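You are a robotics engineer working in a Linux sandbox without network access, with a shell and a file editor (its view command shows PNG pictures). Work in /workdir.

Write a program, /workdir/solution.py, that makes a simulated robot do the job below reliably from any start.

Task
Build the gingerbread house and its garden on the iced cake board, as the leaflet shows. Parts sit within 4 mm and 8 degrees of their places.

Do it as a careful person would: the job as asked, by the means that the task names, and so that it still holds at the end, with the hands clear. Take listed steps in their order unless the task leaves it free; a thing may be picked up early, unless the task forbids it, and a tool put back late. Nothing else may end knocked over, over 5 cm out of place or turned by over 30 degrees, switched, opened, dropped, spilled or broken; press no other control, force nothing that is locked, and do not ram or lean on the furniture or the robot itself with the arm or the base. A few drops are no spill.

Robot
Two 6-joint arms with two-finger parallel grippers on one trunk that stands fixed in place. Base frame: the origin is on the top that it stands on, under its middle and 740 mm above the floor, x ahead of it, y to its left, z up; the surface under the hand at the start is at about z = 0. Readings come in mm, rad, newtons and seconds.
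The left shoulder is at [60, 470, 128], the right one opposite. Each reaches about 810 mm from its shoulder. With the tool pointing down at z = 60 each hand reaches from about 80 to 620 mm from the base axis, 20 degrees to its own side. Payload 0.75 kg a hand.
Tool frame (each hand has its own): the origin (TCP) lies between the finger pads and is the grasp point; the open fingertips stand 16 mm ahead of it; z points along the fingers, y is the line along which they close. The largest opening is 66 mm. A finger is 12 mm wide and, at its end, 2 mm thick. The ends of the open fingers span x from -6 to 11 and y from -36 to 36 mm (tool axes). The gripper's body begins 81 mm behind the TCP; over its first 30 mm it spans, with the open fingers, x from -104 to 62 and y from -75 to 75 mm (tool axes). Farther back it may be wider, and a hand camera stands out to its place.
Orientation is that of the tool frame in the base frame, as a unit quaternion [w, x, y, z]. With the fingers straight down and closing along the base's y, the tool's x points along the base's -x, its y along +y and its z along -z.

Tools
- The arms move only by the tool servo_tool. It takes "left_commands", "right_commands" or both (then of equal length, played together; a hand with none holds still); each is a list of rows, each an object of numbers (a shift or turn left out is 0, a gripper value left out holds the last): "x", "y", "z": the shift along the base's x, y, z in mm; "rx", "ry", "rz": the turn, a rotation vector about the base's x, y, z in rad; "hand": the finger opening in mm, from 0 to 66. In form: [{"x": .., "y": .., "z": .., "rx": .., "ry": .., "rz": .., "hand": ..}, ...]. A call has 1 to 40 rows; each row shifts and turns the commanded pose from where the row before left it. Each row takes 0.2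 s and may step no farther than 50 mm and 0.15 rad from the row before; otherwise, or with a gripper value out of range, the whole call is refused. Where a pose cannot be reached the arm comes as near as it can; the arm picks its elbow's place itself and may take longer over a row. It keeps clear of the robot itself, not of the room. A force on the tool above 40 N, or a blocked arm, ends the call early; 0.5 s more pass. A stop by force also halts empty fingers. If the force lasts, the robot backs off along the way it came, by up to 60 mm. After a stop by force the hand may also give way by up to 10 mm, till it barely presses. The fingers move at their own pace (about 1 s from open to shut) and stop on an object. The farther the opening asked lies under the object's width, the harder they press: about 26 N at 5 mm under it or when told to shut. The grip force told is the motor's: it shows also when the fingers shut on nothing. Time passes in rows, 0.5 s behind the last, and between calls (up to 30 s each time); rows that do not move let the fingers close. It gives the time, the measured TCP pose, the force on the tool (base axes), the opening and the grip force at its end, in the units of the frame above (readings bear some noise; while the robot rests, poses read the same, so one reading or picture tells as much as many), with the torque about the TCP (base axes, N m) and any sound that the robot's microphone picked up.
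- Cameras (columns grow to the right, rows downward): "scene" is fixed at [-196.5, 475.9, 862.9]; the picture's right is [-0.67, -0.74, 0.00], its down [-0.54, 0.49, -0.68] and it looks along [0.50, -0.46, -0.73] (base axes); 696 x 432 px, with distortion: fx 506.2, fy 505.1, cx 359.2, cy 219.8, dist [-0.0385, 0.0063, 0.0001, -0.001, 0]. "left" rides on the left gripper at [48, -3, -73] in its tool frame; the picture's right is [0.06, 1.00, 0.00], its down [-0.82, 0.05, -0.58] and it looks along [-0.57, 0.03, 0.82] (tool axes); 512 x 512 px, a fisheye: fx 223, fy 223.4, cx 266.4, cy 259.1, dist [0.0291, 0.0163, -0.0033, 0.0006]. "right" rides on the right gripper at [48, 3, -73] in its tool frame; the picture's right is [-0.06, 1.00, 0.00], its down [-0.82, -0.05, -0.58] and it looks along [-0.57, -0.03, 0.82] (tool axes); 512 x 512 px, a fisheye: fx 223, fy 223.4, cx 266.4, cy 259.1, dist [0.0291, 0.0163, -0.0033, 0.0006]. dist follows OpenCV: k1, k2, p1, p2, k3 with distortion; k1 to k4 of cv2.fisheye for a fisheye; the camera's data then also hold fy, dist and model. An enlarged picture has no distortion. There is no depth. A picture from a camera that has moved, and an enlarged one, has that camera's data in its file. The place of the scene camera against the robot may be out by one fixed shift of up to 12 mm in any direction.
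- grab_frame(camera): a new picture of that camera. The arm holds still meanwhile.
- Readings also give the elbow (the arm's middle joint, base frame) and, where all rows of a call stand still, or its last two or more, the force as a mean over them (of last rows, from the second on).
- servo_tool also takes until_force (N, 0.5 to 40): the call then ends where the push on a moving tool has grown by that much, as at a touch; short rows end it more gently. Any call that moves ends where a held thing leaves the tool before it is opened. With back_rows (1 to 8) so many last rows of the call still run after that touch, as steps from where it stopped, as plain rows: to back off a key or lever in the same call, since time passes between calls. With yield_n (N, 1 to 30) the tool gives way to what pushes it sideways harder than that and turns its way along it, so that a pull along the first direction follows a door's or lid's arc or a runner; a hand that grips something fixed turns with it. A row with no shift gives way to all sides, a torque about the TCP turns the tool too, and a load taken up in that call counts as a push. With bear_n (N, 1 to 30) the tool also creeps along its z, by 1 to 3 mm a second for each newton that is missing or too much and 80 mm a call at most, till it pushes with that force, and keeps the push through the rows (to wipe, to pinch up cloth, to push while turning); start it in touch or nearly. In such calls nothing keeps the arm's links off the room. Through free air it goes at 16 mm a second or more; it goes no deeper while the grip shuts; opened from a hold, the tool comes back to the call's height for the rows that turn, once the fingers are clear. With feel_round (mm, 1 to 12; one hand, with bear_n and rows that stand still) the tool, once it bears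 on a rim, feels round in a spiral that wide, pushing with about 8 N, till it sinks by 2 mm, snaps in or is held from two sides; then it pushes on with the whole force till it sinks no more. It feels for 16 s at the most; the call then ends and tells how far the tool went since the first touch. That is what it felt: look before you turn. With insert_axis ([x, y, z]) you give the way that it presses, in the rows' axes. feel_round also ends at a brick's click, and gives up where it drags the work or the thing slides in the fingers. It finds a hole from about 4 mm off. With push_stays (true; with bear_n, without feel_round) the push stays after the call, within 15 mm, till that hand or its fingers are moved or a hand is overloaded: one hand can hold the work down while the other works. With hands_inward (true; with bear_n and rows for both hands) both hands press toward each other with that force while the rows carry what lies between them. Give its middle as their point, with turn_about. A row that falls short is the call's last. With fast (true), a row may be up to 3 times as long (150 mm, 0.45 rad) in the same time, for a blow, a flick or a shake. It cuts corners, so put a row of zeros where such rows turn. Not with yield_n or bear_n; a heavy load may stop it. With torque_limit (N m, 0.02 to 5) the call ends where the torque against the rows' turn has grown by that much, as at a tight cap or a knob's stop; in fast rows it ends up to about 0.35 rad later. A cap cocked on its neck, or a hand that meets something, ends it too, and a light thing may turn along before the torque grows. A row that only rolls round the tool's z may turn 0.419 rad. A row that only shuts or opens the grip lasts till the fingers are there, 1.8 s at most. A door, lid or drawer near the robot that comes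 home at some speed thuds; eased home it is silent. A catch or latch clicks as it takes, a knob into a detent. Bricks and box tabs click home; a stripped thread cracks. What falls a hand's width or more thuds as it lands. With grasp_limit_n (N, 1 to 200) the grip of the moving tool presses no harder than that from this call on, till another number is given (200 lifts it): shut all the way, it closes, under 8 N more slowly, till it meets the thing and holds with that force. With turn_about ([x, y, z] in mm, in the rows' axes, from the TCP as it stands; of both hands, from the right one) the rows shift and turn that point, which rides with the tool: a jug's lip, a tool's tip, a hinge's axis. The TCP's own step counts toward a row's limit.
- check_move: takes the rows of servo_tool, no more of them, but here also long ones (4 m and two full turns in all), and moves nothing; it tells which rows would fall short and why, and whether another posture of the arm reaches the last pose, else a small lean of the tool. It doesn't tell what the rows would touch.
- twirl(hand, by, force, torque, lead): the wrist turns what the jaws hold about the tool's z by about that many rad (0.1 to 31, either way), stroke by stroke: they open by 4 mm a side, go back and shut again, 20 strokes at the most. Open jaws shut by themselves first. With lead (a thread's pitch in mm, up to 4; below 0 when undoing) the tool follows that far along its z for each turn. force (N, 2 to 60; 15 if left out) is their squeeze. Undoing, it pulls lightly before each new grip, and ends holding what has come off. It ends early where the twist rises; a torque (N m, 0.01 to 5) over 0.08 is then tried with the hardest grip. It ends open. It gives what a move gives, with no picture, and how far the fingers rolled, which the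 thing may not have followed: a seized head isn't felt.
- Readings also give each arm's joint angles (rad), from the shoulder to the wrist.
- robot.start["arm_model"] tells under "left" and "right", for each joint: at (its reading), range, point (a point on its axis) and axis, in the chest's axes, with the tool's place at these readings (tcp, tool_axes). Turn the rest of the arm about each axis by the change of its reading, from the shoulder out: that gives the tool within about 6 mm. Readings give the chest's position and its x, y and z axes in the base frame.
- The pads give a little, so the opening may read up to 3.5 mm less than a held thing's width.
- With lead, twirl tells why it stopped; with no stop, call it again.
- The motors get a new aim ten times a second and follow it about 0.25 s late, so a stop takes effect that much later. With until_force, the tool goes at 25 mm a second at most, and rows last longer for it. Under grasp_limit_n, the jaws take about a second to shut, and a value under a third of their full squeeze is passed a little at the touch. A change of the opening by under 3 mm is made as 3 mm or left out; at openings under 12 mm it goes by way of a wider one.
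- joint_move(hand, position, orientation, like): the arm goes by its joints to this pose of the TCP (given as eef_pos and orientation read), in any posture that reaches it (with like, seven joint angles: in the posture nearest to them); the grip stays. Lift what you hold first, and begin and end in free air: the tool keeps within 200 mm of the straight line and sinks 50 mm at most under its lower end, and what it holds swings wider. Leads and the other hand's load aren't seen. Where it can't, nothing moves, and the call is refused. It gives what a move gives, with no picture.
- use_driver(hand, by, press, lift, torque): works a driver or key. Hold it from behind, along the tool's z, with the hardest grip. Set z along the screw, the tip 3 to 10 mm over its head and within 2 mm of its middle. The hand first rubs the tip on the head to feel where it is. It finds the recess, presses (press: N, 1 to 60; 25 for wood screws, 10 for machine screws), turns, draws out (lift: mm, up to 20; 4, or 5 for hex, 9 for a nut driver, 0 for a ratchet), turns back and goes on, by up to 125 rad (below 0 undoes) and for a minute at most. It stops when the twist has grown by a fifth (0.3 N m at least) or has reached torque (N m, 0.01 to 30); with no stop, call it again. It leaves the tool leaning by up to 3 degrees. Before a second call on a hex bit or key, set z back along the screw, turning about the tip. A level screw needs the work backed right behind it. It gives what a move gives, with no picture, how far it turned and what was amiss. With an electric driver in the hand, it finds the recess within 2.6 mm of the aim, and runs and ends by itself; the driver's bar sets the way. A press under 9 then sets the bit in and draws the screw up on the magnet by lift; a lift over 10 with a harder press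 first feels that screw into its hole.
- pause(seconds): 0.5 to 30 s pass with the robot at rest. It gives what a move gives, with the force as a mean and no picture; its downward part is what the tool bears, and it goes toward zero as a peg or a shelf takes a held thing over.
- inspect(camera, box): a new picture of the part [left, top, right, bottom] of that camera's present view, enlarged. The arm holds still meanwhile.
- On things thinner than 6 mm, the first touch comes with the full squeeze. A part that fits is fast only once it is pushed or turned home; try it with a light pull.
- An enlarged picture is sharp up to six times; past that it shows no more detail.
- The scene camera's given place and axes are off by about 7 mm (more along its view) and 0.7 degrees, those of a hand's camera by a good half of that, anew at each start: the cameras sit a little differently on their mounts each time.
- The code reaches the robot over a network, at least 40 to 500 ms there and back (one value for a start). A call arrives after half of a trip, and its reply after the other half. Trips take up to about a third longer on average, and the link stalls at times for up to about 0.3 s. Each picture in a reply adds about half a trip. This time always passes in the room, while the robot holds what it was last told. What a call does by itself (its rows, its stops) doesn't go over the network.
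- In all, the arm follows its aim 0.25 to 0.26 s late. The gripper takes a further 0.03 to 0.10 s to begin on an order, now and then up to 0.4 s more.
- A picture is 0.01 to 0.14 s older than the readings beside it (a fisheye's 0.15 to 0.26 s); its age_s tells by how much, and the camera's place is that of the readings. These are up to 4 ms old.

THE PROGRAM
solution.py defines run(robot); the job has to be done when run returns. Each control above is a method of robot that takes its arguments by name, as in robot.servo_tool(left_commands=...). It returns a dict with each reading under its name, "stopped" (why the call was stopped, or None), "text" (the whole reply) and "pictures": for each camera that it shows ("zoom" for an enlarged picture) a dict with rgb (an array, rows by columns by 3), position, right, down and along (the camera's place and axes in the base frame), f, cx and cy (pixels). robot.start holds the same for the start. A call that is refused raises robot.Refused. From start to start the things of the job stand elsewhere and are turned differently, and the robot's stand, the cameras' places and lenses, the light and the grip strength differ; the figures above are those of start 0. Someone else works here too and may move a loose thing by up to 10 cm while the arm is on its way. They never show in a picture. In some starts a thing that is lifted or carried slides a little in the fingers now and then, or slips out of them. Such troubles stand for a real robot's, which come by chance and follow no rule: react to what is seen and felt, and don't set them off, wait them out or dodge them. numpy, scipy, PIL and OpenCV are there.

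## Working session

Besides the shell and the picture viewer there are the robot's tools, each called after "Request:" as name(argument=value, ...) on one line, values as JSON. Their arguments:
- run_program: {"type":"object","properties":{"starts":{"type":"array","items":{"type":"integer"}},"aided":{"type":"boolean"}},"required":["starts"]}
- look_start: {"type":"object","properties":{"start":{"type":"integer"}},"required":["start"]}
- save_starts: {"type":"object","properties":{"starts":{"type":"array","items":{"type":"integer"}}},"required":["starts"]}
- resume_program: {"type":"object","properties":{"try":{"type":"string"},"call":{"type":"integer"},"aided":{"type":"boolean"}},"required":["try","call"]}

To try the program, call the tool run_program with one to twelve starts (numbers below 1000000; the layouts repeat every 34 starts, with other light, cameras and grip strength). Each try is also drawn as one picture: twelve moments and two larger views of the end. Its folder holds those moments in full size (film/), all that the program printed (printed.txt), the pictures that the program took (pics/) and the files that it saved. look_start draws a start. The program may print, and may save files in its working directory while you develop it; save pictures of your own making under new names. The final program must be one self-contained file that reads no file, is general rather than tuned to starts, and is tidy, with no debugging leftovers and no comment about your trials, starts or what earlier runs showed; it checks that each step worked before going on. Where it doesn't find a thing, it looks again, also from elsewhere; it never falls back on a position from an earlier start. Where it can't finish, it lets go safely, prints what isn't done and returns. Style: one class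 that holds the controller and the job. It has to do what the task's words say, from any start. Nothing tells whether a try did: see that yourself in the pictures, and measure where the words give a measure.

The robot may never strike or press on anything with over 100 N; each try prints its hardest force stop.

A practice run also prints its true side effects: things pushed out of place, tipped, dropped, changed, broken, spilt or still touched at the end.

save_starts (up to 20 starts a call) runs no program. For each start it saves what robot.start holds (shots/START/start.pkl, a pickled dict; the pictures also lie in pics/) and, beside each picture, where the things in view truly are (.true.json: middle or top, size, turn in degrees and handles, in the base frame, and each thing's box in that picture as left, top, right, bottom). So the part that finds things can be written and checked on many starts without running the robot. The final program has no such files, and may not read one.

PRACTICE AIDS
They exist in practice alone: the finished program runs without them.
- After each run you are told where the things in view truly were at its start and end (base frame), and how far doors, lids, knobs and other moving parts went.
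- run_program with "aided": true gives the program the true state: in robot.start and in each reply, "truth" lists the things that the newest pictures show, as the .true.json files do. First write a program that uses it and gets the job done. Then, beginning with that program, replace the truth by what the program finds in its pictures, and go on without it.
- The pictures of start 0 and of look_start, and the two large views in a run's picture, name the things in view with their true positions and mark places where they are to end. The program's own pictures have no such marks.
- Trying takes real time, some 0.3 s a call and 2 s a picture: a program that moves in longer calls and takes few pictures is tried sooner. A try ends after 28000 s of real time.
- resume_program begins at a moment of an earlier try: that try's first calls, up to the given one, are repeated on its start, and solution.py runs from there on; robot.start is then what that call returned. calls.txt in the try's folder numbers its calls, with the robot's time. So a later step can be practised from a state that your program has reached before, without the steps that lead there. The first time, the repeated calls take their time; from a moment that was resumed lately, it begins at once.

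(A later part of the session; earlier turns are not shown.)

View /workdir/tmp/s31c.png

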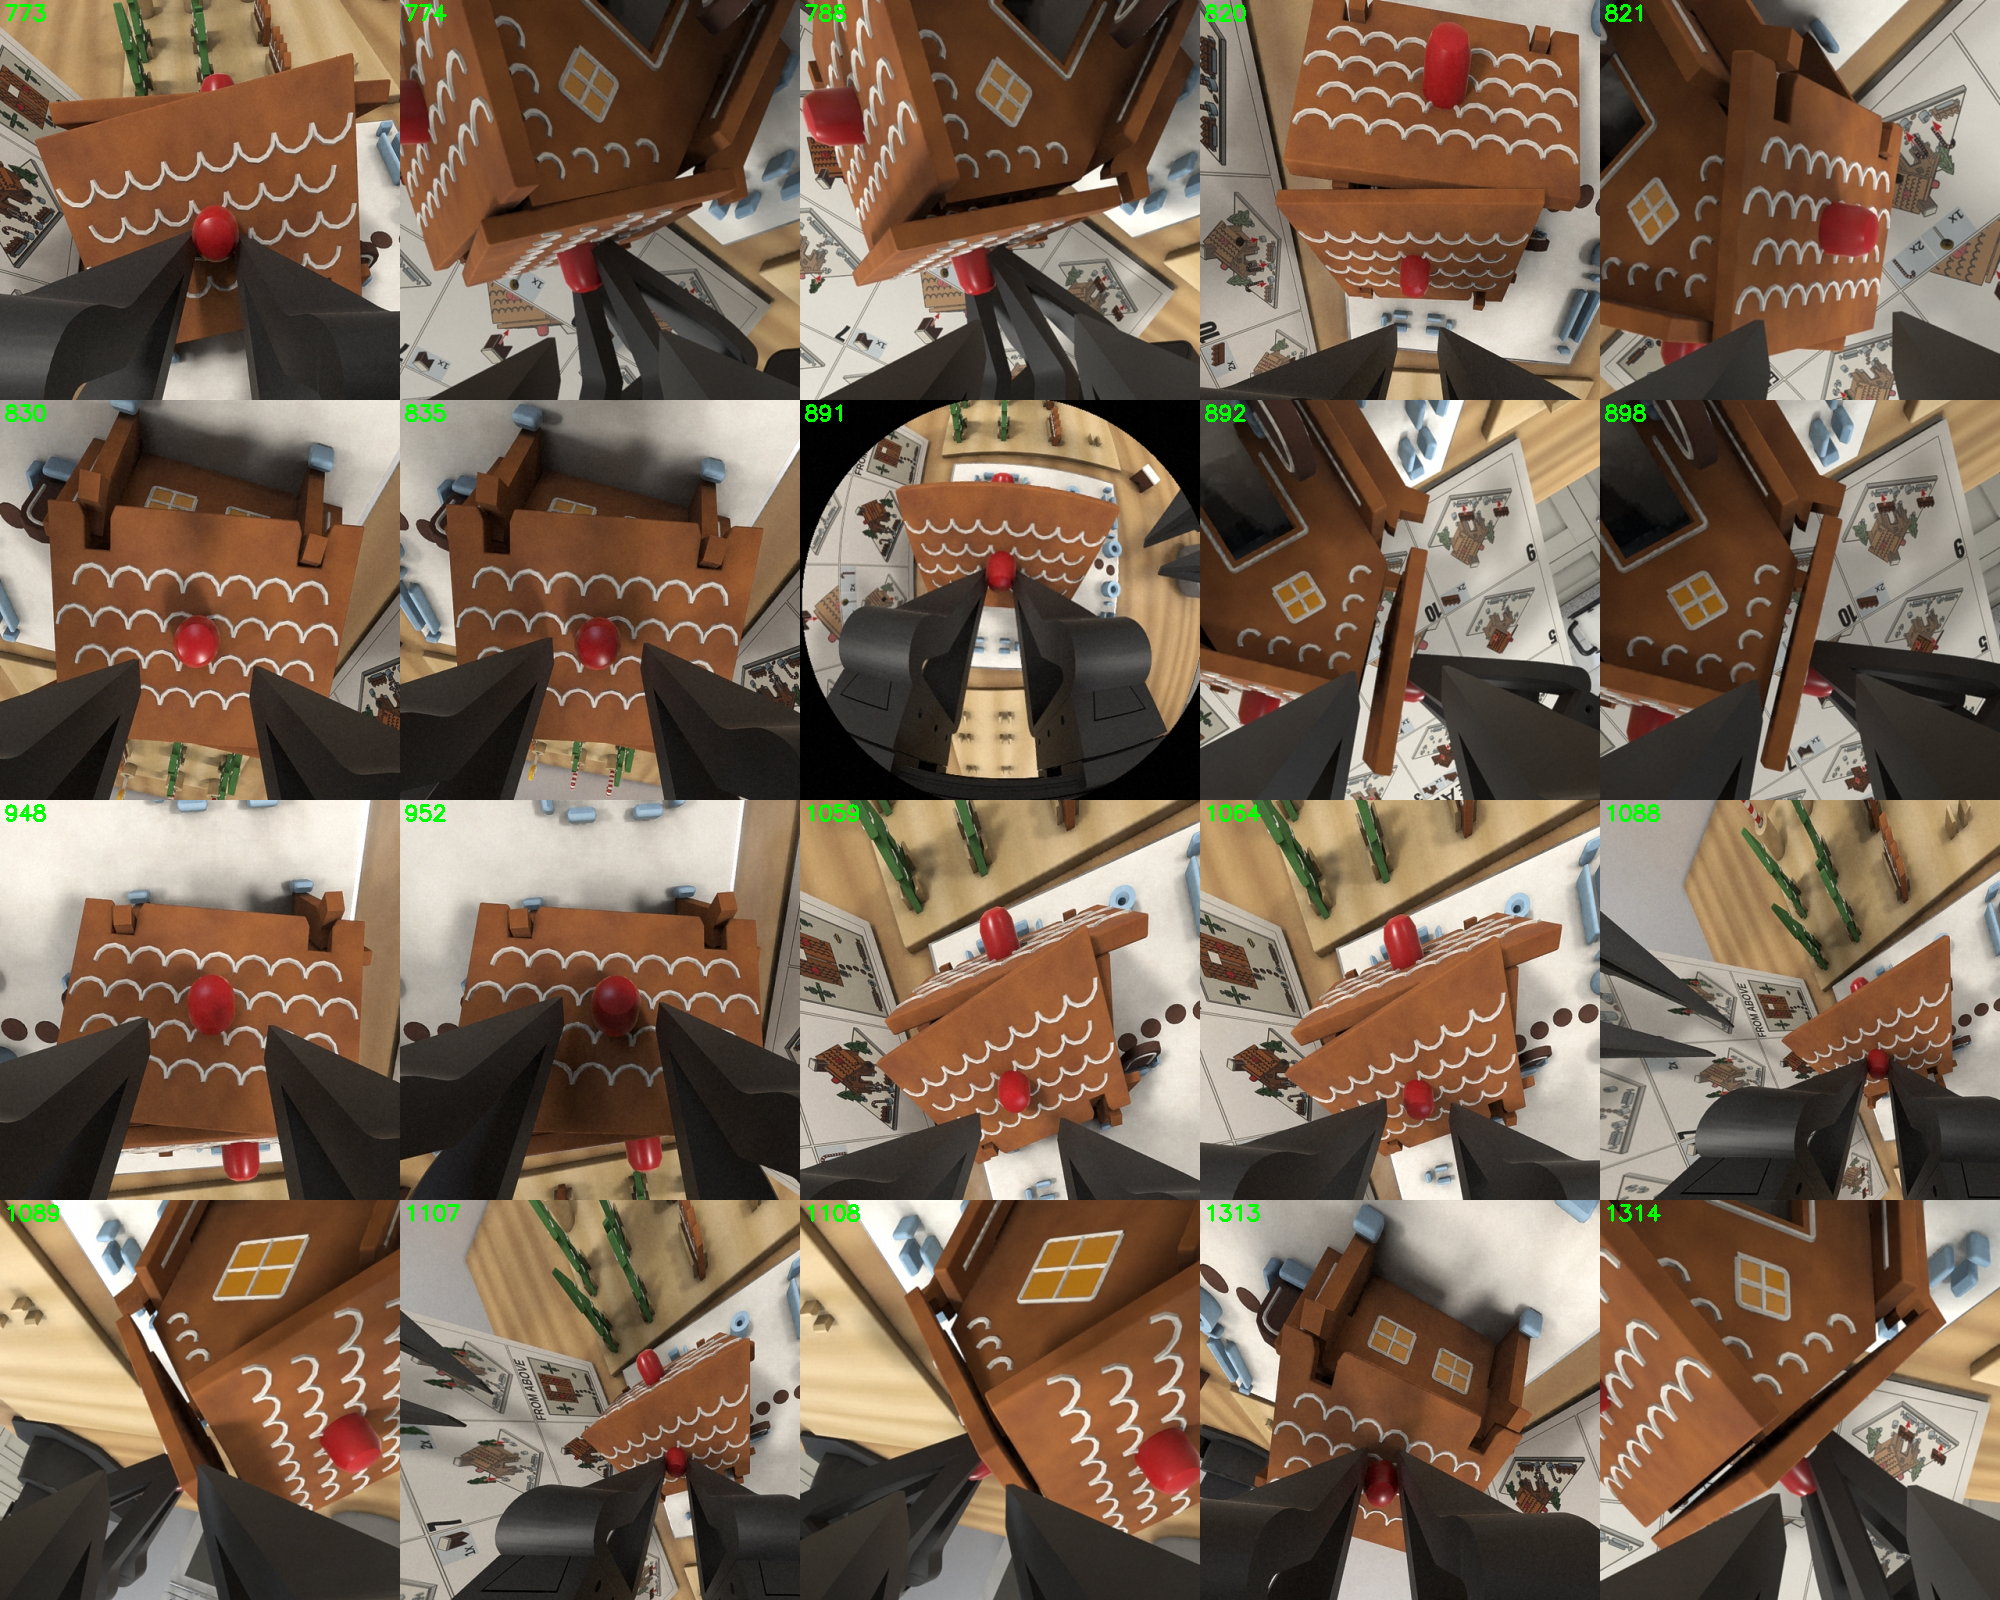

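```bash
cd /workdir && ls && ls runs | tail -20 && ls runs/033_start28 && cat runs/033_start28/printed.txt | tail -30 && wc -l src/*.py solution.py && ls dev
```

```text
dev
pics
runs
shots
solution.py
src
start0
tmp
023_start25
023_start26
023_start27
024_start25
025_start25
026_start25
027_start25
028_start25
029_start25
030_start25
031_start25
032_start25
033_start28
033_start29
033_start30
033_start31
033_start32
033_start33
033_start55
033_start59
calls.txt
film
film.png
pics
printed.txt
solution.py
The house and its garden are built.
    72 src/arm.py
   256 src/find.py
   230 src/geo.py
     5 src/head.py
   903 src/job.py
   194 src/kit.py
     4 src/main.py
   272 src/plan.py
   194 src/vision.py
   182 src/world.py
  2269 solution.py
  4581 total
bench.py
boardfit.py
boardfit2.py
boardtest.py
cam.py
chim.py
cocoa.py
devjob.py
drops.py
dv.py
ed.py
ekf1.py
exp_fine.py
exp_fric.py
exp_two.py
explib.py
explib2.py
fake.py
fakes.sh
final.sh
findtest.py
fine1.py
fingerfit.py
fits.py
flatplan.py
forces.py
fric1.py
fric2.py
kin0.py
kin1.py
kin2.py
kin3.py
kin4.py
kitfit.py
kitp.py
lag3.py
lagdata.py
lags.py
lags2.py
logwrap.py
main1.py
main2.py
masks.py
mk.sh
mkreplay.py
moved.py
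noway.py
opt.sh
pic.py
plantest.py
plot.py
reads.py
rect.py
replay.py
resurvey.py
seg.py
sheet.py
snap.py
st.py
sub.py
surveys.py
sv.py
svshow.py
t.py
trace.py
truthat.py
truthlog.py
unused.py
vision_old.py
```

```bash
cd /workdir && cat src/job.py
```

```text
from world import *
from plan import *
from find import *

# ---------------------------------------------------------------- the controller and the job

ROW_KEYS = ('x', 'y', 'z', 'rx', 'ry', 'rz')
DRIFT = spread(0.6, 0.2)
FIRM_GRIP, LIGHT_GRIP, ATTEMPTS = 16.0, 5.0, 8
OVERVIEWS = [('left', 250, 130, 310), ('right', 250, -130, 310), ('left', 340, 40, 350), ('right', 200, -40, 350)]
SURVEYS = [[('left', 290, 290), ('right', 290, -290)], [('left', 300, 50), ('right', 260, -50)],
           [('left', 170, 170), ('right', 170, -170)], [('left', 330, 400), ('right', 330, -400)]]
SAG, FRICTION = np.radians([[0, 1.1, 0.34, 0, 0, 0], [0.17, 0.97, 0.41, 0.21, 0.23, 0.22]])
BEARING = ('window gable', 'doorway gable', 'wall', 'roof', 'split-top tree')
ROUND_FOOTED = ('lollipop', 'cane')
PECKS = [(0, 0), (0, 0), (0, 0), (0, 0.6), (0.6, 0), (0, -0.6), (-0.6, 0), (0, 0)]
UNSEEN = placed(solid((OTHER, [block((60, 500), (-500, 500), (0, 122))])), np.eye(4))


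def read_pose(reply, hand):
    w, x, y, z = reply[hand + '_orientation']
    return frame(reply[hand + '_eef_pos'], Rotation.from_quat([x, y, z, w]).as_matrix())


def friction_lag(hand, q, sliding):
    """About how far the joints' readings trail their commands; sliding runs from -1, backwards, to 1, forwards."""
    load = np.radians([0, loads(hand, q)[1] - 7, 0, 0, 0, 0])
    return SAG + 0.155 * load - 0.8 * sliding * (FRICTION + 0.085 * load)


def eased(start, end, pace):
    """Postures from start to end, up to pace mm apart, that slow down toward both."""
    length = np.abs((end - start) * JOINT_LEVERS * [1, 1, 1, 1.2, 1.1, 2.4]).max()
    count = int(1.5 * length / pace) + 2
    return [start + (end - start) * (3 - 2 * t) * t * t for t in np.linspace(0, 1, count + 1)[1:]]


def matching(sort, T, place):
    """A place, taken the way round that is nearest to a part's pose T."""
    return min((place @ twin for twin in sort.twins), key=lambda goal: np.linalg.norm(gap(T, goal)[3:]))


def misfit(sort, T, place):
    """How far a part at T lies from a place, in mm and degrees."""
    goal = matching(sort, T, place)
    return np.linalg.norm(carry(T - goal, sort.body.middle)), np.degrees(np.linalg.norm(gap(T, goal)[3:]))


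def sits(part, place):
    """Whether a part on the board is in its place, with something to spare."""
    mm, degrees = misfit(part.sort, part.local, place)
    return mm < 3.3 and degrees < 6.5


def least_width(grasp):
    return grasp.width - max(4.5, 0.15 * grasp.width)


def has_slipped(hand):
    return hand.load is not None and hand.width < least_width(hand.grasp)


def held_up(hand, way, lost):
    """Whether something is in a hand's way, by the share of a step that it has lost and by the force against it."""
    return lost > np.interp(-hand.force @ way, (6, 10, 22, 28), (2, 1, 1, 0.3))


class Builder:
    """Builds the gingerbread house and its garden with both arms, guided by the two hand cameras."""

    def __init__(self, robot):
        self.robot = robot
        self.kinds = make_kinds()
        self.belief = Record(P=np.zeros((0, 0)), nodes=[], views=[])
        self.hands = {name: self.new_hand(name) for name in SIDE}
        self.board = add_node(self.belief, None, np.eye(4), spread(1, 1), name='board', body=board_body(), found=False,
                              doubted=False)
        self.parts = [add_node(self.belief, None, np.eye(4), spread(1, 1), name=step.name, sort=self.kinds[step.name],
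                               body=self.kinds[step.name].body, found=False, goal=None, rise=None, doubts=0)
                      for step in LEAFLET]
        self.holders, self.hazards, self.shunned, self.searches = [], [ROOM, UNSEEN], [], 0

    def new_hand(self, name):
        belief, read = self.belief, read_pose(self.robot.start, name)
        mount = inverse(read) @ as_view(self.robot.start['pictures'][name]).read
        doubt = np.radians([2.5] * 6 + [0.1, 0.3, 0.6, 0.6])
        arm = add_node(belief, None, np.zeros(10), doubt, hand=name, q=backward(name, read))
        tool = add_node(belief, arm, np.eye(4), DRIFT)
        return Record(name=name, arm=arm, tool=tool, mount=mount, camera=add_node(belief, tool, mount, spread(3, 0.3)),
                      fingers=[add_node(belief, tool, pose(y=33 * s), body=b) for s, b in zip((1, -1), FINGERS)],
                      width=66.0, force=np.zeros(3), load=None, grasp=None, tint=None, command=None, aim=arm.q,
                      sliding=np.zeros(6), close_in=False, shut=False)

    def other(self, hand):
        return self.hands[OTHER_HAND[hand.name]]

    def holder_of(self, part):
        return next((hand for hand in self.hands.values() if hand.load is part), None)

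    # ------------------------------------------------------------ where things are

    def joints(self, name, T):
        """The joint readings at which a hand's tool is truly at the poses T."""
        hand = self.hands[name]
        q = backward(name, T @ inverse(hand.tool.local))
        return q - (error_shares(name, q) @ hand.arm.local if q.ndim == 1 else hand.arm.local[:6])

    def tool_at(self, hand, q):
        """The tool's true pose at the joint readings q."""
        return forward(hand.name, q + error_shares(hand.name, q) @ hand.arm.local) @ hand.tool.local

    def bodies(self, hand, q=None):
        """The gripper, the forearm and the load of a hand, as they are or at other joint readings."""
        frames = links(hand.name, (hand.arm.q if q is None else q) + hand.arm.local[:6])
        T = hand.tool.T if q is None else frames[6]
        load = [placed(hand.load.body, T @ hand.load.local)] if hand.load else []
        return hand_at(T, hand.width) + [placed(FOREARM_BODY, frames[2])] + load

    def standing(self, but=None):
        """All that stands on the table."""
        held = [hand.load for hand in self.hands.values()]
        return self.holders + [thing for thing in [self.board] + self.parts
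                               if thing.found and not any(thing is other for other in held + [but])]

    def set_down(self, thing, T, sigma):
        """Takes a thing to stand at T on the table, whatever was believed of it before."""
        thing.parent, thing.local, thing.found, thing.votes = None, T, True, np.zeros(2)
        loosen(self.belief, thing, sigma, keep=0)
        settle(self.belief)

    def lose(self, part):
        """Takes a part to have gone astray, somewhere near where it last was."""
        self.set_down(part, part.T, spread(5, 5))
        part.found = False

    def obstacles(self, hand):
        return self.hazards + self.standing() + self.bodies(self.other(hand))

    def in_sight(self, hand):
        """All that a hand's camera may see."""
        other = self.other(hand)
        loads_held = [each.load for each in (hand, other) if each.load]
        return self.standing() + loads_held + hand.fingers + self.bodies(other)[:4]

    # ------------------------------------------------------------ moving

    def note(self, reply, moved):
        """Follows the hands to their poses as read; what was known of a reading's own error fades with the way gone."""
        for hand in self.hands.values():
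            q = backward(hand.name, read_pose(reply, hand.name))
            keep = np.exp(-np.linalg.norm(q - hand.arm.q) / 0.35 - (0.03 if hand is moved else 0.005))
            hand.arm.q, hand.tool.local = q, nudged(np.eye(4), keep * gap(np.eye(4), hand.tool.local))
            loosen(self.belief, hand.tool, DRIFT * np.sqrt(1 - keep ** 2), keep=keep)
            hand.width, hand.force = reply[hand.name + '_width'], np.array(reply[hand.name + '_ft_force'])
            for finger, side in zip(hand.fingers, (1, -1)):
                finger.local = pose(y=side * hand.width / 2)
        settle(self.belief)

    def take_command(self, hand):
        """Sets the arm's commanded pose, which all rows build on, to a known one that leaves the arm where it is."""
        q = np.clip(hand.arm.q - friction_lag(hand.name, hand.arm.q, 0), *JOINT_STOPS)
        T = forward(hand.name, q)
        x, y, z, w = Rotation.from_matrix(T[:3, :3]).as_quat().tolist()
        reply = self.robot.joint_move(hand=hand.name, position=T[:3, 3].tolist(), orientation=[w, x, y, z],
                                      like=np.insert(q, 2, 0).tolist())
        self.note(reply, hand)
        hand.command, hand.aim, hand.sliding = T, hand.arm.q, np.zeros(6)

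    def send(self, hand, rows, **options):
        reply = self.robot.servo_tool(**{hand.name + '_commands': rows}, **options)
        self.note(reply, hand)
        self.say('text', [line for line in reply['text'].split('\n') if line.split(':')[0] not in reply]) #DEV
        if reply['stopped'] or 'out of reach' in reply['text']:
            for each in self.hands.values():
                each.command, each.aim = None, each.arm.q
            loosen(self.belief, self.board, spread(3, 3, 0, 0, 0, 1))
            raise RuntimeError('a move was stopped: %s' % (reply['stopped'] or 'out of reach'))
        if any(has_slipped(each) for each in self.hands.values()):
            raise RuntimeError('a part has slipped out of the fingers')

    def drive(self, hand, postures):
        """Leads the joints' readings through postures, one a row, with commands that make up for most of the friction.

        Rows are rounded as the robot takes them, so that its commanded pose stays known."""
        if hand.command is None:
            self.take_command(hand)
        rows = []
        for q in postures:
            hand.sliding = np.clip(hand.sliding + (q - hand.aim) / (0.15 * FRICTION), -1, 1)
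            command = forward(hand.name, np.clip(q - friction_lag(hand.name, q, hand.sliding), *JOINT_STOPS))
            step = gap(hand.command, command)
            count = int(max(np.linalg.norm(step[:3]) / 48, np.linalg.norm(step[3:]) / 0.145)) + 1
            step, hand.aim = np.r_[(step[:3] / count).round(1), (step[3:] / count).round(4)], q
            rows += [dict(zip(ROW_KEYS, step.tolist()))] * count
            hand.command = nudged(hand.command, count * step)
        rows.append({'x': 0.0})
        for k in range(0, len(rows), 40):
            self.send(hand, rows[k:k + 40])

    def way_to(self, hand, q, margin=14.0, detours=0):
        return find_way(hand.name, hand.aim, q, lambda at: self.bodies(hand, at), self.obstacles(hand), margin, detours)

    def follow(self, hand, way):
        self.say('way', hand.name, len(way), np.degrees(way[-1]).round()) #DEV
        self.drive(hand, [at for a, b in zip([hand.aim] + way, way) for at in eased(a, b, 36)])

    def travel(self, hand, q):
        """Goes to a posture by a way that keeps clear of everything; a hand that is hemmed in first goes up."""
        for _ in range(4):
            way, higher = self.way_to(hand, q) or self.way_to(hand, q, 5.0, 12), raised(hand.tool.T, 35)
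            if way:
                return self.follow(hand, way)
            hemmed_in = clearance(self.bodies(hand), self.obstacles(hand), 8) < 8
            if not hemmed_in or leeway(self.joints(hand.name, higher)) < -4:
                break
            self.slide(hand, higher, 6)
        raise RuntimeError('no free way for the %s hand' % hand.name)

    def slide(self, hand, T, pace):
        """Moves the tool along a straight line."""
        start = self.tool_at(hand, hand.aim)
        step = gap(start, T)
        count = int(max(np.linalg.norm(step[:3]), 150 * np.linalg.norm(step[3:])) / pace) + 1
        self.drive(hand, [self.joints(hand.name, nudged(start, step * (k + 1) / count)) for k in range(count)])

    def steer(self, hand, T, point, way):
        """A short move along way that also makes up for how far a point on the tool lies aside of its place at T."""
        tilt = gap(hand.tool.T, T)[3:]
        tilt *= 0.7 * max(0.0, 1 - 0.005 / max(np.linalg.norm(tilt), 1e-9))
        miss = carry(T, point) - carry(hand.tool.T, point)
        start = self.tool_at(hand, hand.aim) @ pose(*point)
        step = np.r_[0.8 * miss + 0.2 * way * (miss @ way), tilt]
        self.slide(hand, nudged(start, step) @ pose(*-point), 3)

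    def approach(self, hand, T, point, way, tolerance):
        """Comes to T along way in ever shorter steps, till a point on the tool lies within tolerance sideways.

        Gives False where something is in the way."""
        if leeway(self.joints(hand.name, T)) < -4:
            raise RuntimeError('the %s hand does not reach there' % hand.name)
        due, lost = None, 0.0
        for _ in range(16):
            miss = carry(T, point) - carry(hand.tool.T, point)
            ahead = miss @ way
            aside = np.linalg.norm(miss - ahead * way)
            lost = 0.0 if due is None else max(0.0, lost + ahead - due)
            self.say('  app %.2f lost %.1f' % (ahead, lost), (miss - ahead * way).round(2), np.degrees(gap(hand.tool.T, T)[3:]).round(2), self.robot.last.get(hand.name + '_ft_force')) #DEV
            if -2 < ahead < 1.5 and aside < tolerance or held_up(hand, way, lost / 6):
                break
            left = 0.45 * ahead - 0.5 if ahead > -0.7 else 7
            due = left + 0.4 * abs(ahead - left)
            self.steer(hand, pose(*-left * way) @ T, point, way)
        return not held_up(hand, way, lost / 6)

    def push(self, hand, T, point, way, stride=3):
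        """Goes on along way toward T in short steps, with a point on the tool in line; gives False if it is held up."""
        ahead, lost = carry(T - hand.tool.T, point) @ way, 0.0
        for _ in range(60):
            if held_up(hand, way, lost / stride) or ahead < stride / 3:
                break
            self.steer(hand, raised(T, stride - ahead, way), point, way)
            before, ahead = ahead, carry(T - hand.tool.T, point) @ way
            lost = max(0.0, lost + stride / 1.5 - 1.5 * (before - ahead))
            miss = carry(T - hand.tool.T, point) #DEV
            self.say('  down lost %.1f h %.1f' % (lost, ahead), (miss - way * ahead).round(2), np.degrees(gap(hand.tool.T, T)[3:]).round(2), self.robot.last.get(hand.name + '_ft_force')) #DEV
        return ahead < stride / 3

    def relax(self, hand):
        """Takes back whatever the arm presses with, so that it stays where it is by friction alone."""
        hand.aim, hand.sliding = hand.arm.q, np.zeros(6)
        self.drive(hand, [hand.aim])

    def grip(self, hand, width, force=FIRM_GRIP):
        hand.shut = width == 0
        self.send(hand, [{'hand': float(width)}, {'x': 0.0}], grasp_limit_n=force)

    def shut_on(self, hand, part):
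        """Shuts a hand on a part; two firm grips at once may break it, so the other hand's is eased in between."""
        if self.holder_of(part):
            self.grip(hand, 0, LIGHT_GRIP)
            self.grip(self.other(hand), 0, LIGHT_GRIP)
        self.grip(hand, 0)

    def rest(self, hand):
        if np.abs(hand.aim - REST[hand.name]).max() > 0.05:
            self.travel(hand, REST[hand.name])

    # ------------------------------------------------------------ looking
< truncated lines 289-631 >
...cal, near))
        if not points:
            return self.board.T @ goal
        (a, at), (b, to) = ((p - p.mean(0), p.mean(0)) for p in np.array([points, moved]) * [1, 1, 0])
        yaw = np.degrees(np.arctan2(np.cross(a, b)[:, 2].sum(), (a * b).sum()))
        return self.board.T @ pose(*to, yaw) @ pose(*-at) @ goal

    def neighbours(self, part, goal):
        return [other for other in self.parts if other is not part and other.goal is not None
                and clearance([placed(part.body, goal)], [placed(other.body, other.goal)], 3) < 2]

    def doubted_supports(self, part, goal):
        """The parts that a part joins, that nothing else holds in place, and that were not seen at the last look."""
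        return [other for other in self.neighbours(part, goal)
                if other.doubts and not self.neighbours(other, other.goal)]

    def doubt_neighbours(self, part, goal):
        """Allows that the parts which a part joins were pushed aside or have sprung back; one alone leans easily."""
        others = self.neighbours(part, goal)
        for other in others:
            loosen(self.belief, other, spread(0.4, 0.4, 0.2, *[2.0 if len(others) == 1 else 0.7] * 2, 0.6))

    def look_at_work(self, hands, part, goal):
        """Measures the board, the parts that a part joins and the part itself; tells whether the part is seen."""
        views = self.close_views(hands, part, [self.around(part, self.board.T @ goal)])
        fits = [self.measure([view], self.board) for view in views]
        for other in self.neighbours(part, goal):
            fits.append(self.measure(views, other))
            other.doubts = int(not fits[-1])
        if not any(fits):
            loosen(self.belief, self.board, spread(4, 4, 0, 0, 0, 1))
            if not self.measure([self.picture(hand) for hand in hands], self.board):
                self.board.doubted = True
                raise RuntimeError('the board is not where it was')
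            views = None
        return self.spot(hands, part, views)

    def examine(self, part, place):
        """Looks at a part on the board with both hands, from two sides; tells whether it sits in its place."""
        marks, lookers = carry(part.T, part.body.dots[::len(part.body.dots) // 30]), []
        first, second = sorted(self.hands.values(), key=lambda hand: SIDE[hand.name] * part.T[1, 3])
        self.rest(second)
        for hand in (first, second):
            lookers += [hand] * self.watch(hand, marks, *lookers, but=part)
        loosen(self.belief, part, spread(1.5, 3))
        part.found = bool(lookers) and self.look_at_work(lookers, part, matching(part.sort, part.local, place))
        self.say('EXAMINED', part.name, len(lookers), part.found, 'miss %.2f mm %.2f deg' % misfit(part.sort, part.local, place)) #DEV
        return part.found and sits(part, place)

    def fit(self, hand, step, goal, short):
        """Leads the part in the hand into its place, to short mm before it, and lets go."""
        part, helper, up = hand.load, self.other(hand), self.board.T[:3, :3] @ step.up
        sideways = np.array([np.cross(self.board.T[:3, 1], up), self.board.T[:3, 1]])

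        def tool_for(height, offset=(0, 0)):
            return raised(self.seat_of(part, goal), 1, height * up + offset @ sideways) @ inverse(part.local)

        def left_to_go():
            return self.around(part) - self.around(part, self.seat_of(part, goal))

        def height():
            return left_to_go().mean(0) @ up

        self.rest(helper)
        self.travel(hand, self.joints(hand.name, tool_for(step.depth + 18)))
        stroke = [body for T in (tool_for(0), backed(tool_for(0), STAND_OFF)) for body in hand_at(T, 30)]
        foot = part.body.dots[np.argsort(carry(goal, part.body.dots)[:, 2])[:len(part.body.dots) // 2:12]]
        marks = carry(raised(self.board.T @ goal, step.depth + 3, up), foot)
        lookers = [hand] + [helper] * self.watch(helper, marks, hand, stroke)
        loosen(self.belief, self.board, spread(0.5, 0.5, 0, 0, 0, 0.15))
        self.check_grip(lookers)
        self.look_at_work(lookers, part, goal)
        level, part.rise, hand.close_in = step.depth + 2, (step.depth + 8) * up, True
        attempt = -1 #DEV
        for offset in PECKS:
            attempt += 1 #DEV
            point = part.local[:3, 3]
            self.approach(hand, tool_for(level + 7), point, -up, 1.5)
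            self.doubt_grip(hand, spread(0.3, 0.4))
            self.look_at_work(lookers, part, goal)
            if self.doubted_supports(part, goal):
                raise RuntimeError('what the %s joins is not to be seen in its place' % part.name)
            self.say('ROOM', part.name, clearance(hand_at(tool_for(short), hand.width), self.standing(), 8, -9)) #DEV
            if clearance(hand_at(tool_for(short), hand.width), self.standing(), 1) < 0.8:
                raise RuntimeError('there is no room for the fingers as they hold the %s' % part.name)
            if self.approach(hand, tool_for(level, offset), point, -up, 0.45):
                self.push(hand, tool_for(short or -2, offset), point, -up)
            self.doubt_grip(hand, spread(0.7, 0.3, 0.7, 1, 3, 1))
            self.doubt_neighbours(part, goal)
            self.relax(hand)
            self.look_at_work(lookers, part, goal)
            self.say('DOWN', attempt, True, 'height %.1f top %.1f' % (height(), left_to_go()[:, 2].max())) #DEV
            if height() < short + 2.5 and left_to_go()[:, 2].max() < short + 3.5:
                break
            level = min(height(), step.depth) + 2 if left_to_go()[:, 2].max() < height() + 2 else step.depth + 2
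            self.push(hand, tool_for(max(level + 10, height() + 12)), point, up, 6)
            self.doubt_grip(hand, spread(0.4, 0.2, 0.4, 0.7, 1, 0.4))
            self.doubt_neighbours(part, goal)
        else:
            raise RuntimeError('the %s does not go in' % part.name)
        reparent(self.belief, part, self.board)
        part.local = nudged(part.local, np.r_[0, 0, goal[2, 3] - part.local[2, 3], 0, 0, 0])
        loosen(self.belief, part, spread(0.7, 0.7, 1 + short / 2, 1.5, 1.5, 1.5))
        self.doubt_neighbours(part, goal)
        self.let_go(hand)
        part.found = self.look_at_work(lookers, part, goal)
        self.say('PLACED', part.name, 'attempt', attempt, part.found, 'miss %.2f mm %.2f deg' % misfit(part.sort, part.local, goal)) #DEV
        if not part.found or not sits(part, goal):
            raise RuntimeError('the %s does not sit in its place' % part.name)
        part.goal = goal

    # ------------------------------------------------------------ the job

    def route_for(self, part, step):
        """The legs by which a part gets to its place on the board; the last tells which way round and how deep."""
        shorts, up = (0, 4, 8) if part.name == 'pointed tree' else (0,), self.board.T[:3, :3] @ step.up
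        ends = [(step.place @ twin, short) for twin in part.sort.twins for short in shorts]
        goals = [(raised(self.board.T @ goal, short, up), (step.depth + 10 - short) * up, short / 4)
                 for goal, short in ends]
        hand = self.holder_of(part)
        held = hand and (hand.name, changed(hand.grasp, T=inverse(part.local), cost=0.0, fits=True))
        route = plan_route(part.sort, (part.T, part.rise), goals, self.hazards + self.standing(part), self.joints,
                           held, self.shunned)
        if route:
            route[-1].goal, route[-1].short = next(end for end, (T, _, _) in zip(ends, goals) if T is route[-1].end)
        return route

    def in_place(self, part, step):
        """Whether a part that is not in a hand sits in a step's place already; it may also have got lost near there."""
        local = inverse(self.board.T) @ part.T
        if self.holder_of(part) or misfit(part.sort, local, step.place)[0] > (9 if part.found else step.depth + 30):
            return False
        if not part.found:
            self.set_down(part, self.board.T @ matching(part.sort, local, step.place), spread(1, 1))
        self.holders = [holder for holder in self.holders if holder.parent is not part]
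        reparent(self.belief, part, self.board)
        part.rise = (step.depth + 8) * self.board.T[:3, :3] @ step.up
        if self.examine(part, step.place):
            part.goal = matching(part.sort, part.local, step.place)
        elif not part.found:
            self.lose(part)
        return part.goal is not None

    def put(self, step):
        """Takes a part to its place on the board, by way of the other hand where that is needed.

        If a part that it joins has come out of its place, it only notes that."""
        free = [part for part in self.parts if part.name == step.name and part.goal is None]
        for hand in self.hands.values():
            if hand.load and hand.load.name != step.name:
                self.put_down(hand)
        for other in self.doubted_supports(free[0], step.place):
            if not self.examine(other, other.goal):
                other.goal = None
                return
        if any(self.in_place(part, step) for part in free):
            return
        if not any(part.parent for part in free) and not all(part.found for part in free):
            self.take_stock(step.name)
            if any(part.found and self.in_place(part, step) for part in free):
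                return
        begun = [part for part in free if part.parent]
        routes = [(self.route_for(part, step), part) for part in begun or free if part.found]
        routes = [(route, part) for route, part in routes if route]
        if not routes:
            for part in free:
                part.found, part.doubts = False, 2
            raise RuntimeError('no %s is found within reach' % step.name)
        route, part = min(routes, key=lambda each: each[0][0].cost)
        self.say('ROUTE', part.name, [(leg.hand, (leg.grasp.T @ np.r_[PINCH, 1])[:3].round(), leg.grasp.T[:3, 2].round(2)) for leg in route], route[0].cost) #DEV
        self.shunned += [leg.grasp.T for leg in route]
        hand = self.hands[route[0].hand]
        if hand.load is None:
            self.rest(self.other(hand))
            self.reach_for(hand, part, route[0].grasp)
            self.lift(hand)
        for leg, later in zip(route, route[1:]):
            self.hand_over(self.hands[leg.hand], leg.end, later.grasp)
        self.fit(self.hands[route[-1].hand], step, route[-1].goal, route[-1].short)

    def recover(self):
        """After a mishap: draws the hands out of the work, and finds out what they still hold."""
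        for hand in self.hands.values():
            if hand.load and (hand.load.parent is not hand.tool or has_slipped(hand)):
                hand.close_in |= hand.load.parent is not hand.tool
                hand.load.body, hand.load = hand.load.sort.body, None
        for part in self.parts:
            if self.holder_of(part):
                part.found = True
            elif part.parent and not (part.parent is self.board and part.found):
                self.lose(part)
        for hand in sorted(self.hands.values(), key=lambda hand: hand.load is not None):
            if hand.load:
                self.grip(hand, 0)
            if hand.close_in and hand.load:
                hand.close_in = False
                self.relax(hand)
                self.lift(hand)
            elif hand.close_in:
                self.let_go(hand)
            if hand.load and hand.load.doubts > 1:
                self.put_down(hand)
        if self.board.doubted:
            self.locate_board()
            self.board.doubted = False

    def attempt(self, what, action, *arguments):
        """Carries out an action, recovering from mishaps a few times; tells whether it was done."""
        self.shunned, self.searches = [], 0
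        for tries in range(ATTEMPTS):
            try:
                if tries:
                    self.recover()
                action(*arguments)
                return True
            except Exception as trouble:
                print('%s: %s' % (what, trouble))
                self.say('TROUBLE', what, trouble) #DEV
                self.trace() #DEV
        return False

    def get_ready(self):
        self.locate_board()
        for hand in self.hands.values():
            self.calibrate(hand)
        self.take_stock()

    def part_at(self, step):
        return next((part for part in self.parts if part.name == step.name and part.goal is not None
                     and misfit(part.sort, part.goal, step.place)[0] < 1), None)

    def look_over(self):
        """Looks at the work from all round; parts that bear no others and no longer sit count as not in place."""
        steps = [step for step in LEAFLET if step.name not in BEARING and self.part_at(step)]
        parts, seen = [self.part_at(step) for step in steps], np.zeros(len(steps))
        for part in parts:
            loosen(self.belief, part, spread(1.5, 4))
        for x, y in ((150, -190), (-150, -190), (-190, 110), (190, 110)):
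            eyes = [carry(self.board.T, (share * x, share * y, 240)) for share in (1, 0.7, 0.4)]
            hand = self.hands['left' if eyes[0][1] > 0 else 'right']
            self.rest(self.other(hand))
            if any(self.point_camera(hand, eye, carry(self.board.T, (x / 4, y / 4, 50)), (8, -4)) for eye in eyes):
                view = self.picture(hand)
                seen += [self.measure([view], thing) for thing in [self.board] + parts][1:]
        for step, part, fit in zip(steps, parts, seen): #DEV
            self.say('OVER', part.name, 'fit %.2f' % fit, 'miss %.2f mm %.2f deg' % misfit(part.sort, part.local, step.place)) #DEV
        for step, part, fit in zip(steps, parts, seen):
            if not (fit > 0.9 and sits(part, step.place) or self.examine(part, step.place)):
                part.goal = None

    def clear_hands(self):
        """Puts down what is still held, and takes both hands away from the work."""
        self.recover()
        for hand in self.hands.values():
            if hand.load:
                self.put_down(hand)
            self.rest(hand)

    def do_steps(self):
        """Carries out, in their order, the steps of the leaflet that are still to do."""
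        for _ in range(len(LEAFLET) + ATTEMPTS):
            step = next((step for step in LEAFLET if not self.part_at(step)), None)
            if step is None or not self.attempt(step.name, self.put, step):
                break
        return step is None

    def build(self):
        built = self.attempt('getting ready', self.get_ready) and self.do_steps()
        if built and self.attempt('looking over', self.look_over):
            self.do_steps()
        self.attempt('clearing the hands', self.clear_hands)
        undone = [step.name for step in LEAFLET if not self.part_at(step)]
        print('Not in place: %s.' % ', '.join(undone) if undone else 'The house and its garden are built.')
```

```bash
cd /workdir && sed -n 285,460p src/job.py
```

```text
        if np.abs(hand.aim - REST[hand.name]).max() > 0.05:
            self.travel(hand, REST[hand.name])

    # ------------------------------------------------------------ looking

    def picture(self, hand, points=None):
        """A picture of a hand's camera, enlarged round some points if they fill only a part of it."""
        box = None
        if points is not None:
            local = carry(inverse(hand.camera.T), points)
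            pixels = project(as_view(self.robot.start['pictures'][hand.name]), local)
            half = np.clip(np.ptp(pixels, axis=0).max() / 2 + 10, 44, 150)
            middle = np.clip((pixels.min(0) + pixels.max(0)) / 2, half, 512 - half)
            box = np.r_[middle - half, middle + half].round().astype(int).tolist() if half < 150 else None
        if box:
            shot = self.robot.inspect(camera=hand.name, box=box)['pictures']['zoom']
        else:
            shot = self.robot.grab_frame(camera=hand.name)['pictures'][hand.name]
        view = as_view(shot, white_of(shot['rgb']) if hand.tint is None else hand.tint)
        view.camera, view.hand = hand.camera, hand
        self.belief.views = [old for old in self.belief.views if old.hand is not hand] + [view]
        settle(self.belief)
        return view

    def measure(self, views, *things, least=0.4):
        """Finds things in the views, near where they are believed to be, and takes that in; gives the fit, or 0."""
        pairs = [(view, thing, self.in_sight(view.hand)) for view in views for thing in things]
        step, quality = search(self.belief, pairs)
        before = things[0].T #DEV
        lines = [] #DEV
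        if quality >= least:
            shift(self.belief, step)
            refine(self.belief, pairs, step)
            lines = LINES[:] #DEV
        self.seen(views, things[0], quality, lines, before) #DEV
        return quality if quality >= least else 0.0

    def spot(self, hands, part, views=None):
        """Measures a part in close views; where it does not fit well there, it is also sought more widely."""
        views, before = views or self.close_views(hands, part), remember(self.belief)
        near = self.measure(views, part)
        if near < 0.6:
            nearby = remember(self.belief)
            recall(self.belief, before)
            if self.seek(hands, part) > near + 0.05:
                return True
            recall(self.belief, nearby)
        return near > 0

    def seek(self, hands, part):
        """Measures a part that may have tipped, or swung round in the fingers or on its foot; gives the fit, or 0."""
        holder = self.holder_of(part)
        views = [self.picture(hand, carry(part.T, part.body.middle) + block(*[(-55, 55)] * 3)) for hand in hands]
        swings = [part.local]
        if holder:
            swings += [pose(*PINCH, pitch=angle) @ pose(*-PINCH) @ part.local for angle in range(20, 360, 20)]
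        elif part.T[2, 2] > 0.9 and (part.parent is None or part.name in ROUND_FOOTED):
            swings += [part.local @ pose(yaw=angle) for angle in range(20, 360 // len(part.sort.twins), 20)]
        base = part.T @ inverse(part.local)
        fits = [search(*self.trial(views, part, base @ local, spread(3, 7)), 300)[1] for local in swings]
        if max(fits) > max(fits[0] + 0.1, 0.55):
            part.local, part.votes = swings[np.argmax(fits)], np.zeros(2)
        if holder:
            self.doubt_grip(holder, spread(5, 0.3, 5, 2, 15, 2))
        else:
            loosen(self.belief, part, spread(3, 3, 3, 7, 7, 7))
            settle(self.belief)
        if not self.measure(views, part):
            return 0.0
        loosen(self.belief, part, spread(0.7, 1.5))
        return self.measure(self.close_views(hands, part), part)

    def trial(self, views, part, T, sigma):
        """A belief of its own about a copy of a part at T, and the pairs by which to search for it in some views."""
        trial, copy = on_trial(part.body, T, sigma)
        return trial, [(pinned(view), copy, [copy if thing is part else thing for thing in self.in_sight(view.hand)])
                       for view in views]

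    def check_way_round(self, hands, part):
        """Checks that a part with unlike ends, or a fallen one, is the right way round.

        The votes of the hands' last pictures add to those of all since the part was last found anew."""
        if len(part.sort.twins) == 1 or part.parent is None and part.T[2, 2] < 0.9:
            for view in self.belief.views:
                if any(view.hand is hand for hand in hands):
                    part.votes += lead(view, part, part.T @ part.sort.flip, self.in_sight(view.hand))
            self.say('  round %.0f of %d' % tuple(part.votes)) #DEV
            if part.votes[0] > 15 + 0.25 * part.votes[1]:
                part.local, part.votes = part.local @ part.sort.flip, part.votes * (-1, 1)
                settle(self.belief)
                raise RuntimeError('the %s lies the other way round' % part.name)

    def close_views(self, hands, part, more=()):
        """Pictures of a part, and of more points; a hand that holds it finds out how far it gives in the grip."""
        views = [self.picture(hand, np.vstack([self.around(part), *more])) for hand in hands]
        for hand, view in zip(hands, views):
            if hand.load is part:
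                axis, middle = part.local[1, :3], carry(inverse(part.local), PINCH)
                share = min((hand.width + 1) / hand.grasp.width, 1.0)
                trial, (pair,) = self.trial([view], part, part.T, spread(1.5, 2))
                for reach in (7, 4):
                    pair[1].body = squashed(part.sort.body, share, axis, middle)
                    shift(trial, search(trial, [pair], 300)[0])
                    wider = widening(find_edges(outline(*pair), reach), axis, 0.4 / hand.grasp.width)
                    share = min(share * (1 + wider), 1.0)
                part.body = squashed(part.sort.body, share, axis, middle)
                self.say('  squash %.3f width %.1f of %.1f' % (share, hand.width, hand.grasp.width)) #DEV
        return views

    def point_camera(self, hand, eye, marks, slants=(20, 8), keep_off=(), roll=None):
        """Takes a hand's camera to eye, facing some marks, if it gets there freely; its last joint keeps near roll."""
        marks = np.atleast_2d(marks)
        tools = sighting(eye, marks.mean(0), hand.mount, slants)
        postures = self.joints(hand.name, tools)
        rays, things = unit(marks - eye), self.obstacles(hand) + list(keep_off)
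        hidden = np.array([np.isfinite(first_met(hand_at(T, hand.width)[:2], eye, rays)[0]).mean() for T in tools])
        effort = np.abs(postures - hand.aim).sum(1) / 10 if roll is None else np.abs(postures[:, 5] - roll)
        for k in np.argsort((12 - leeway(postures)).clip(0) / 4 + tools[:, 2, 2] + effort + 6 * hidden)[:3]:
            q = postures[k]
            if leeway(q) > 4 and hidden[k] < 0.2 and clearance(self.bodies(hand, q), things, 25, 25) >= 25:
                way = self.way_to(hand, q)
                if way:
                    self.follow(hand, way)
                    return True
        return False

    def watch(self, hand, marks, other=None, keep_off=(), but=None):
        """Takes a hand to a good place to look at marks from, if there is one; another hand may be looking already."""
        screens = self.standing(but) + self.bodies(self.other(hand))[:4]
        places = vantage_points(marks, screens, other)
        wider = np.r_[marks, marks.mean(0) + 1.3 * (marks - marks.mean(0))]
        return any(self.point_camera(hand, eye, wider, (14, 2), keep_off) for eye in places)

    def survey(self, hand, target):
        """Pictures of the table around a target, from above and from all sides that the hand gets to."""
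        views = []
        for around, up in [(0, 90)] + [(angle, 58) for angle in range(0, 360, 60)]:
            if any(self.point_camera(hand, target + pose(yaw=around, pitch=-up - more)[:3, 0] * reach, target, (0, 10))
                   for more, reach in ((0, 340), (0, 290), (10, 320), (15, 270))):
                views.append(fixed(self.picture(hand)))
        return views

    # ------------------------------------------------------------ getting ready

    def locate_board(self):
        """Looks for the board from above, from one place after another."""
        for name, x, y, z in OVERVIEWS:
            hand, board = self.hands[name], self.board
            self.rest(self.other(hand))
            if hand.load or not self.point_camera(hand, np.array([x, y, z]), (300, 0, 0)):
                continue
            view, before = self.picture(hand), remember(self.belief)
            for sigma in (10, 40) if board.found else ():
                loosen(self.belief, board, spread(sigma, sigma, 0, 0, 0, sigma / 4))
                if self.measure([view], board, least=0.5):
                    return
            known = board.found
            self.set_down(board, find_board([fixed(view)], board.body), spread(15, 15, 0.5, 0.2, 0.2, 5))
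            if self.measure([view], board, least=0.5):
                return
            board.found = known
            recall(self.belief, before)
        raise RuntimeError('the board is not to be seen')

    def calibrate(self, hand):
        """Looks at the board and the fingers from several postures, which shows the arm's and the camera's errors."""
        self.rest(self.other(hand))
        good = 0
        for x, y, z, roll in [(250, 130, 290, 0), (230, 70, 265, 1), (340, 170, 255, -1), (230, 220, 285, 2),
                              (300, 80, 260, -2), (370, 240, 290, 1), (210, 130, 270, -1)]:
            eye = np.array([x, -SIDE[hand.name] * y, z])
            if not self.point_camera(hand, eye, carry(self.board.T, (0, 0, ICING)), (20,), roll=1.1 * roll):
                continue
            view = self.picture(hand)
            if not self.measure([view], self.board, least=0.5):
                continue
```

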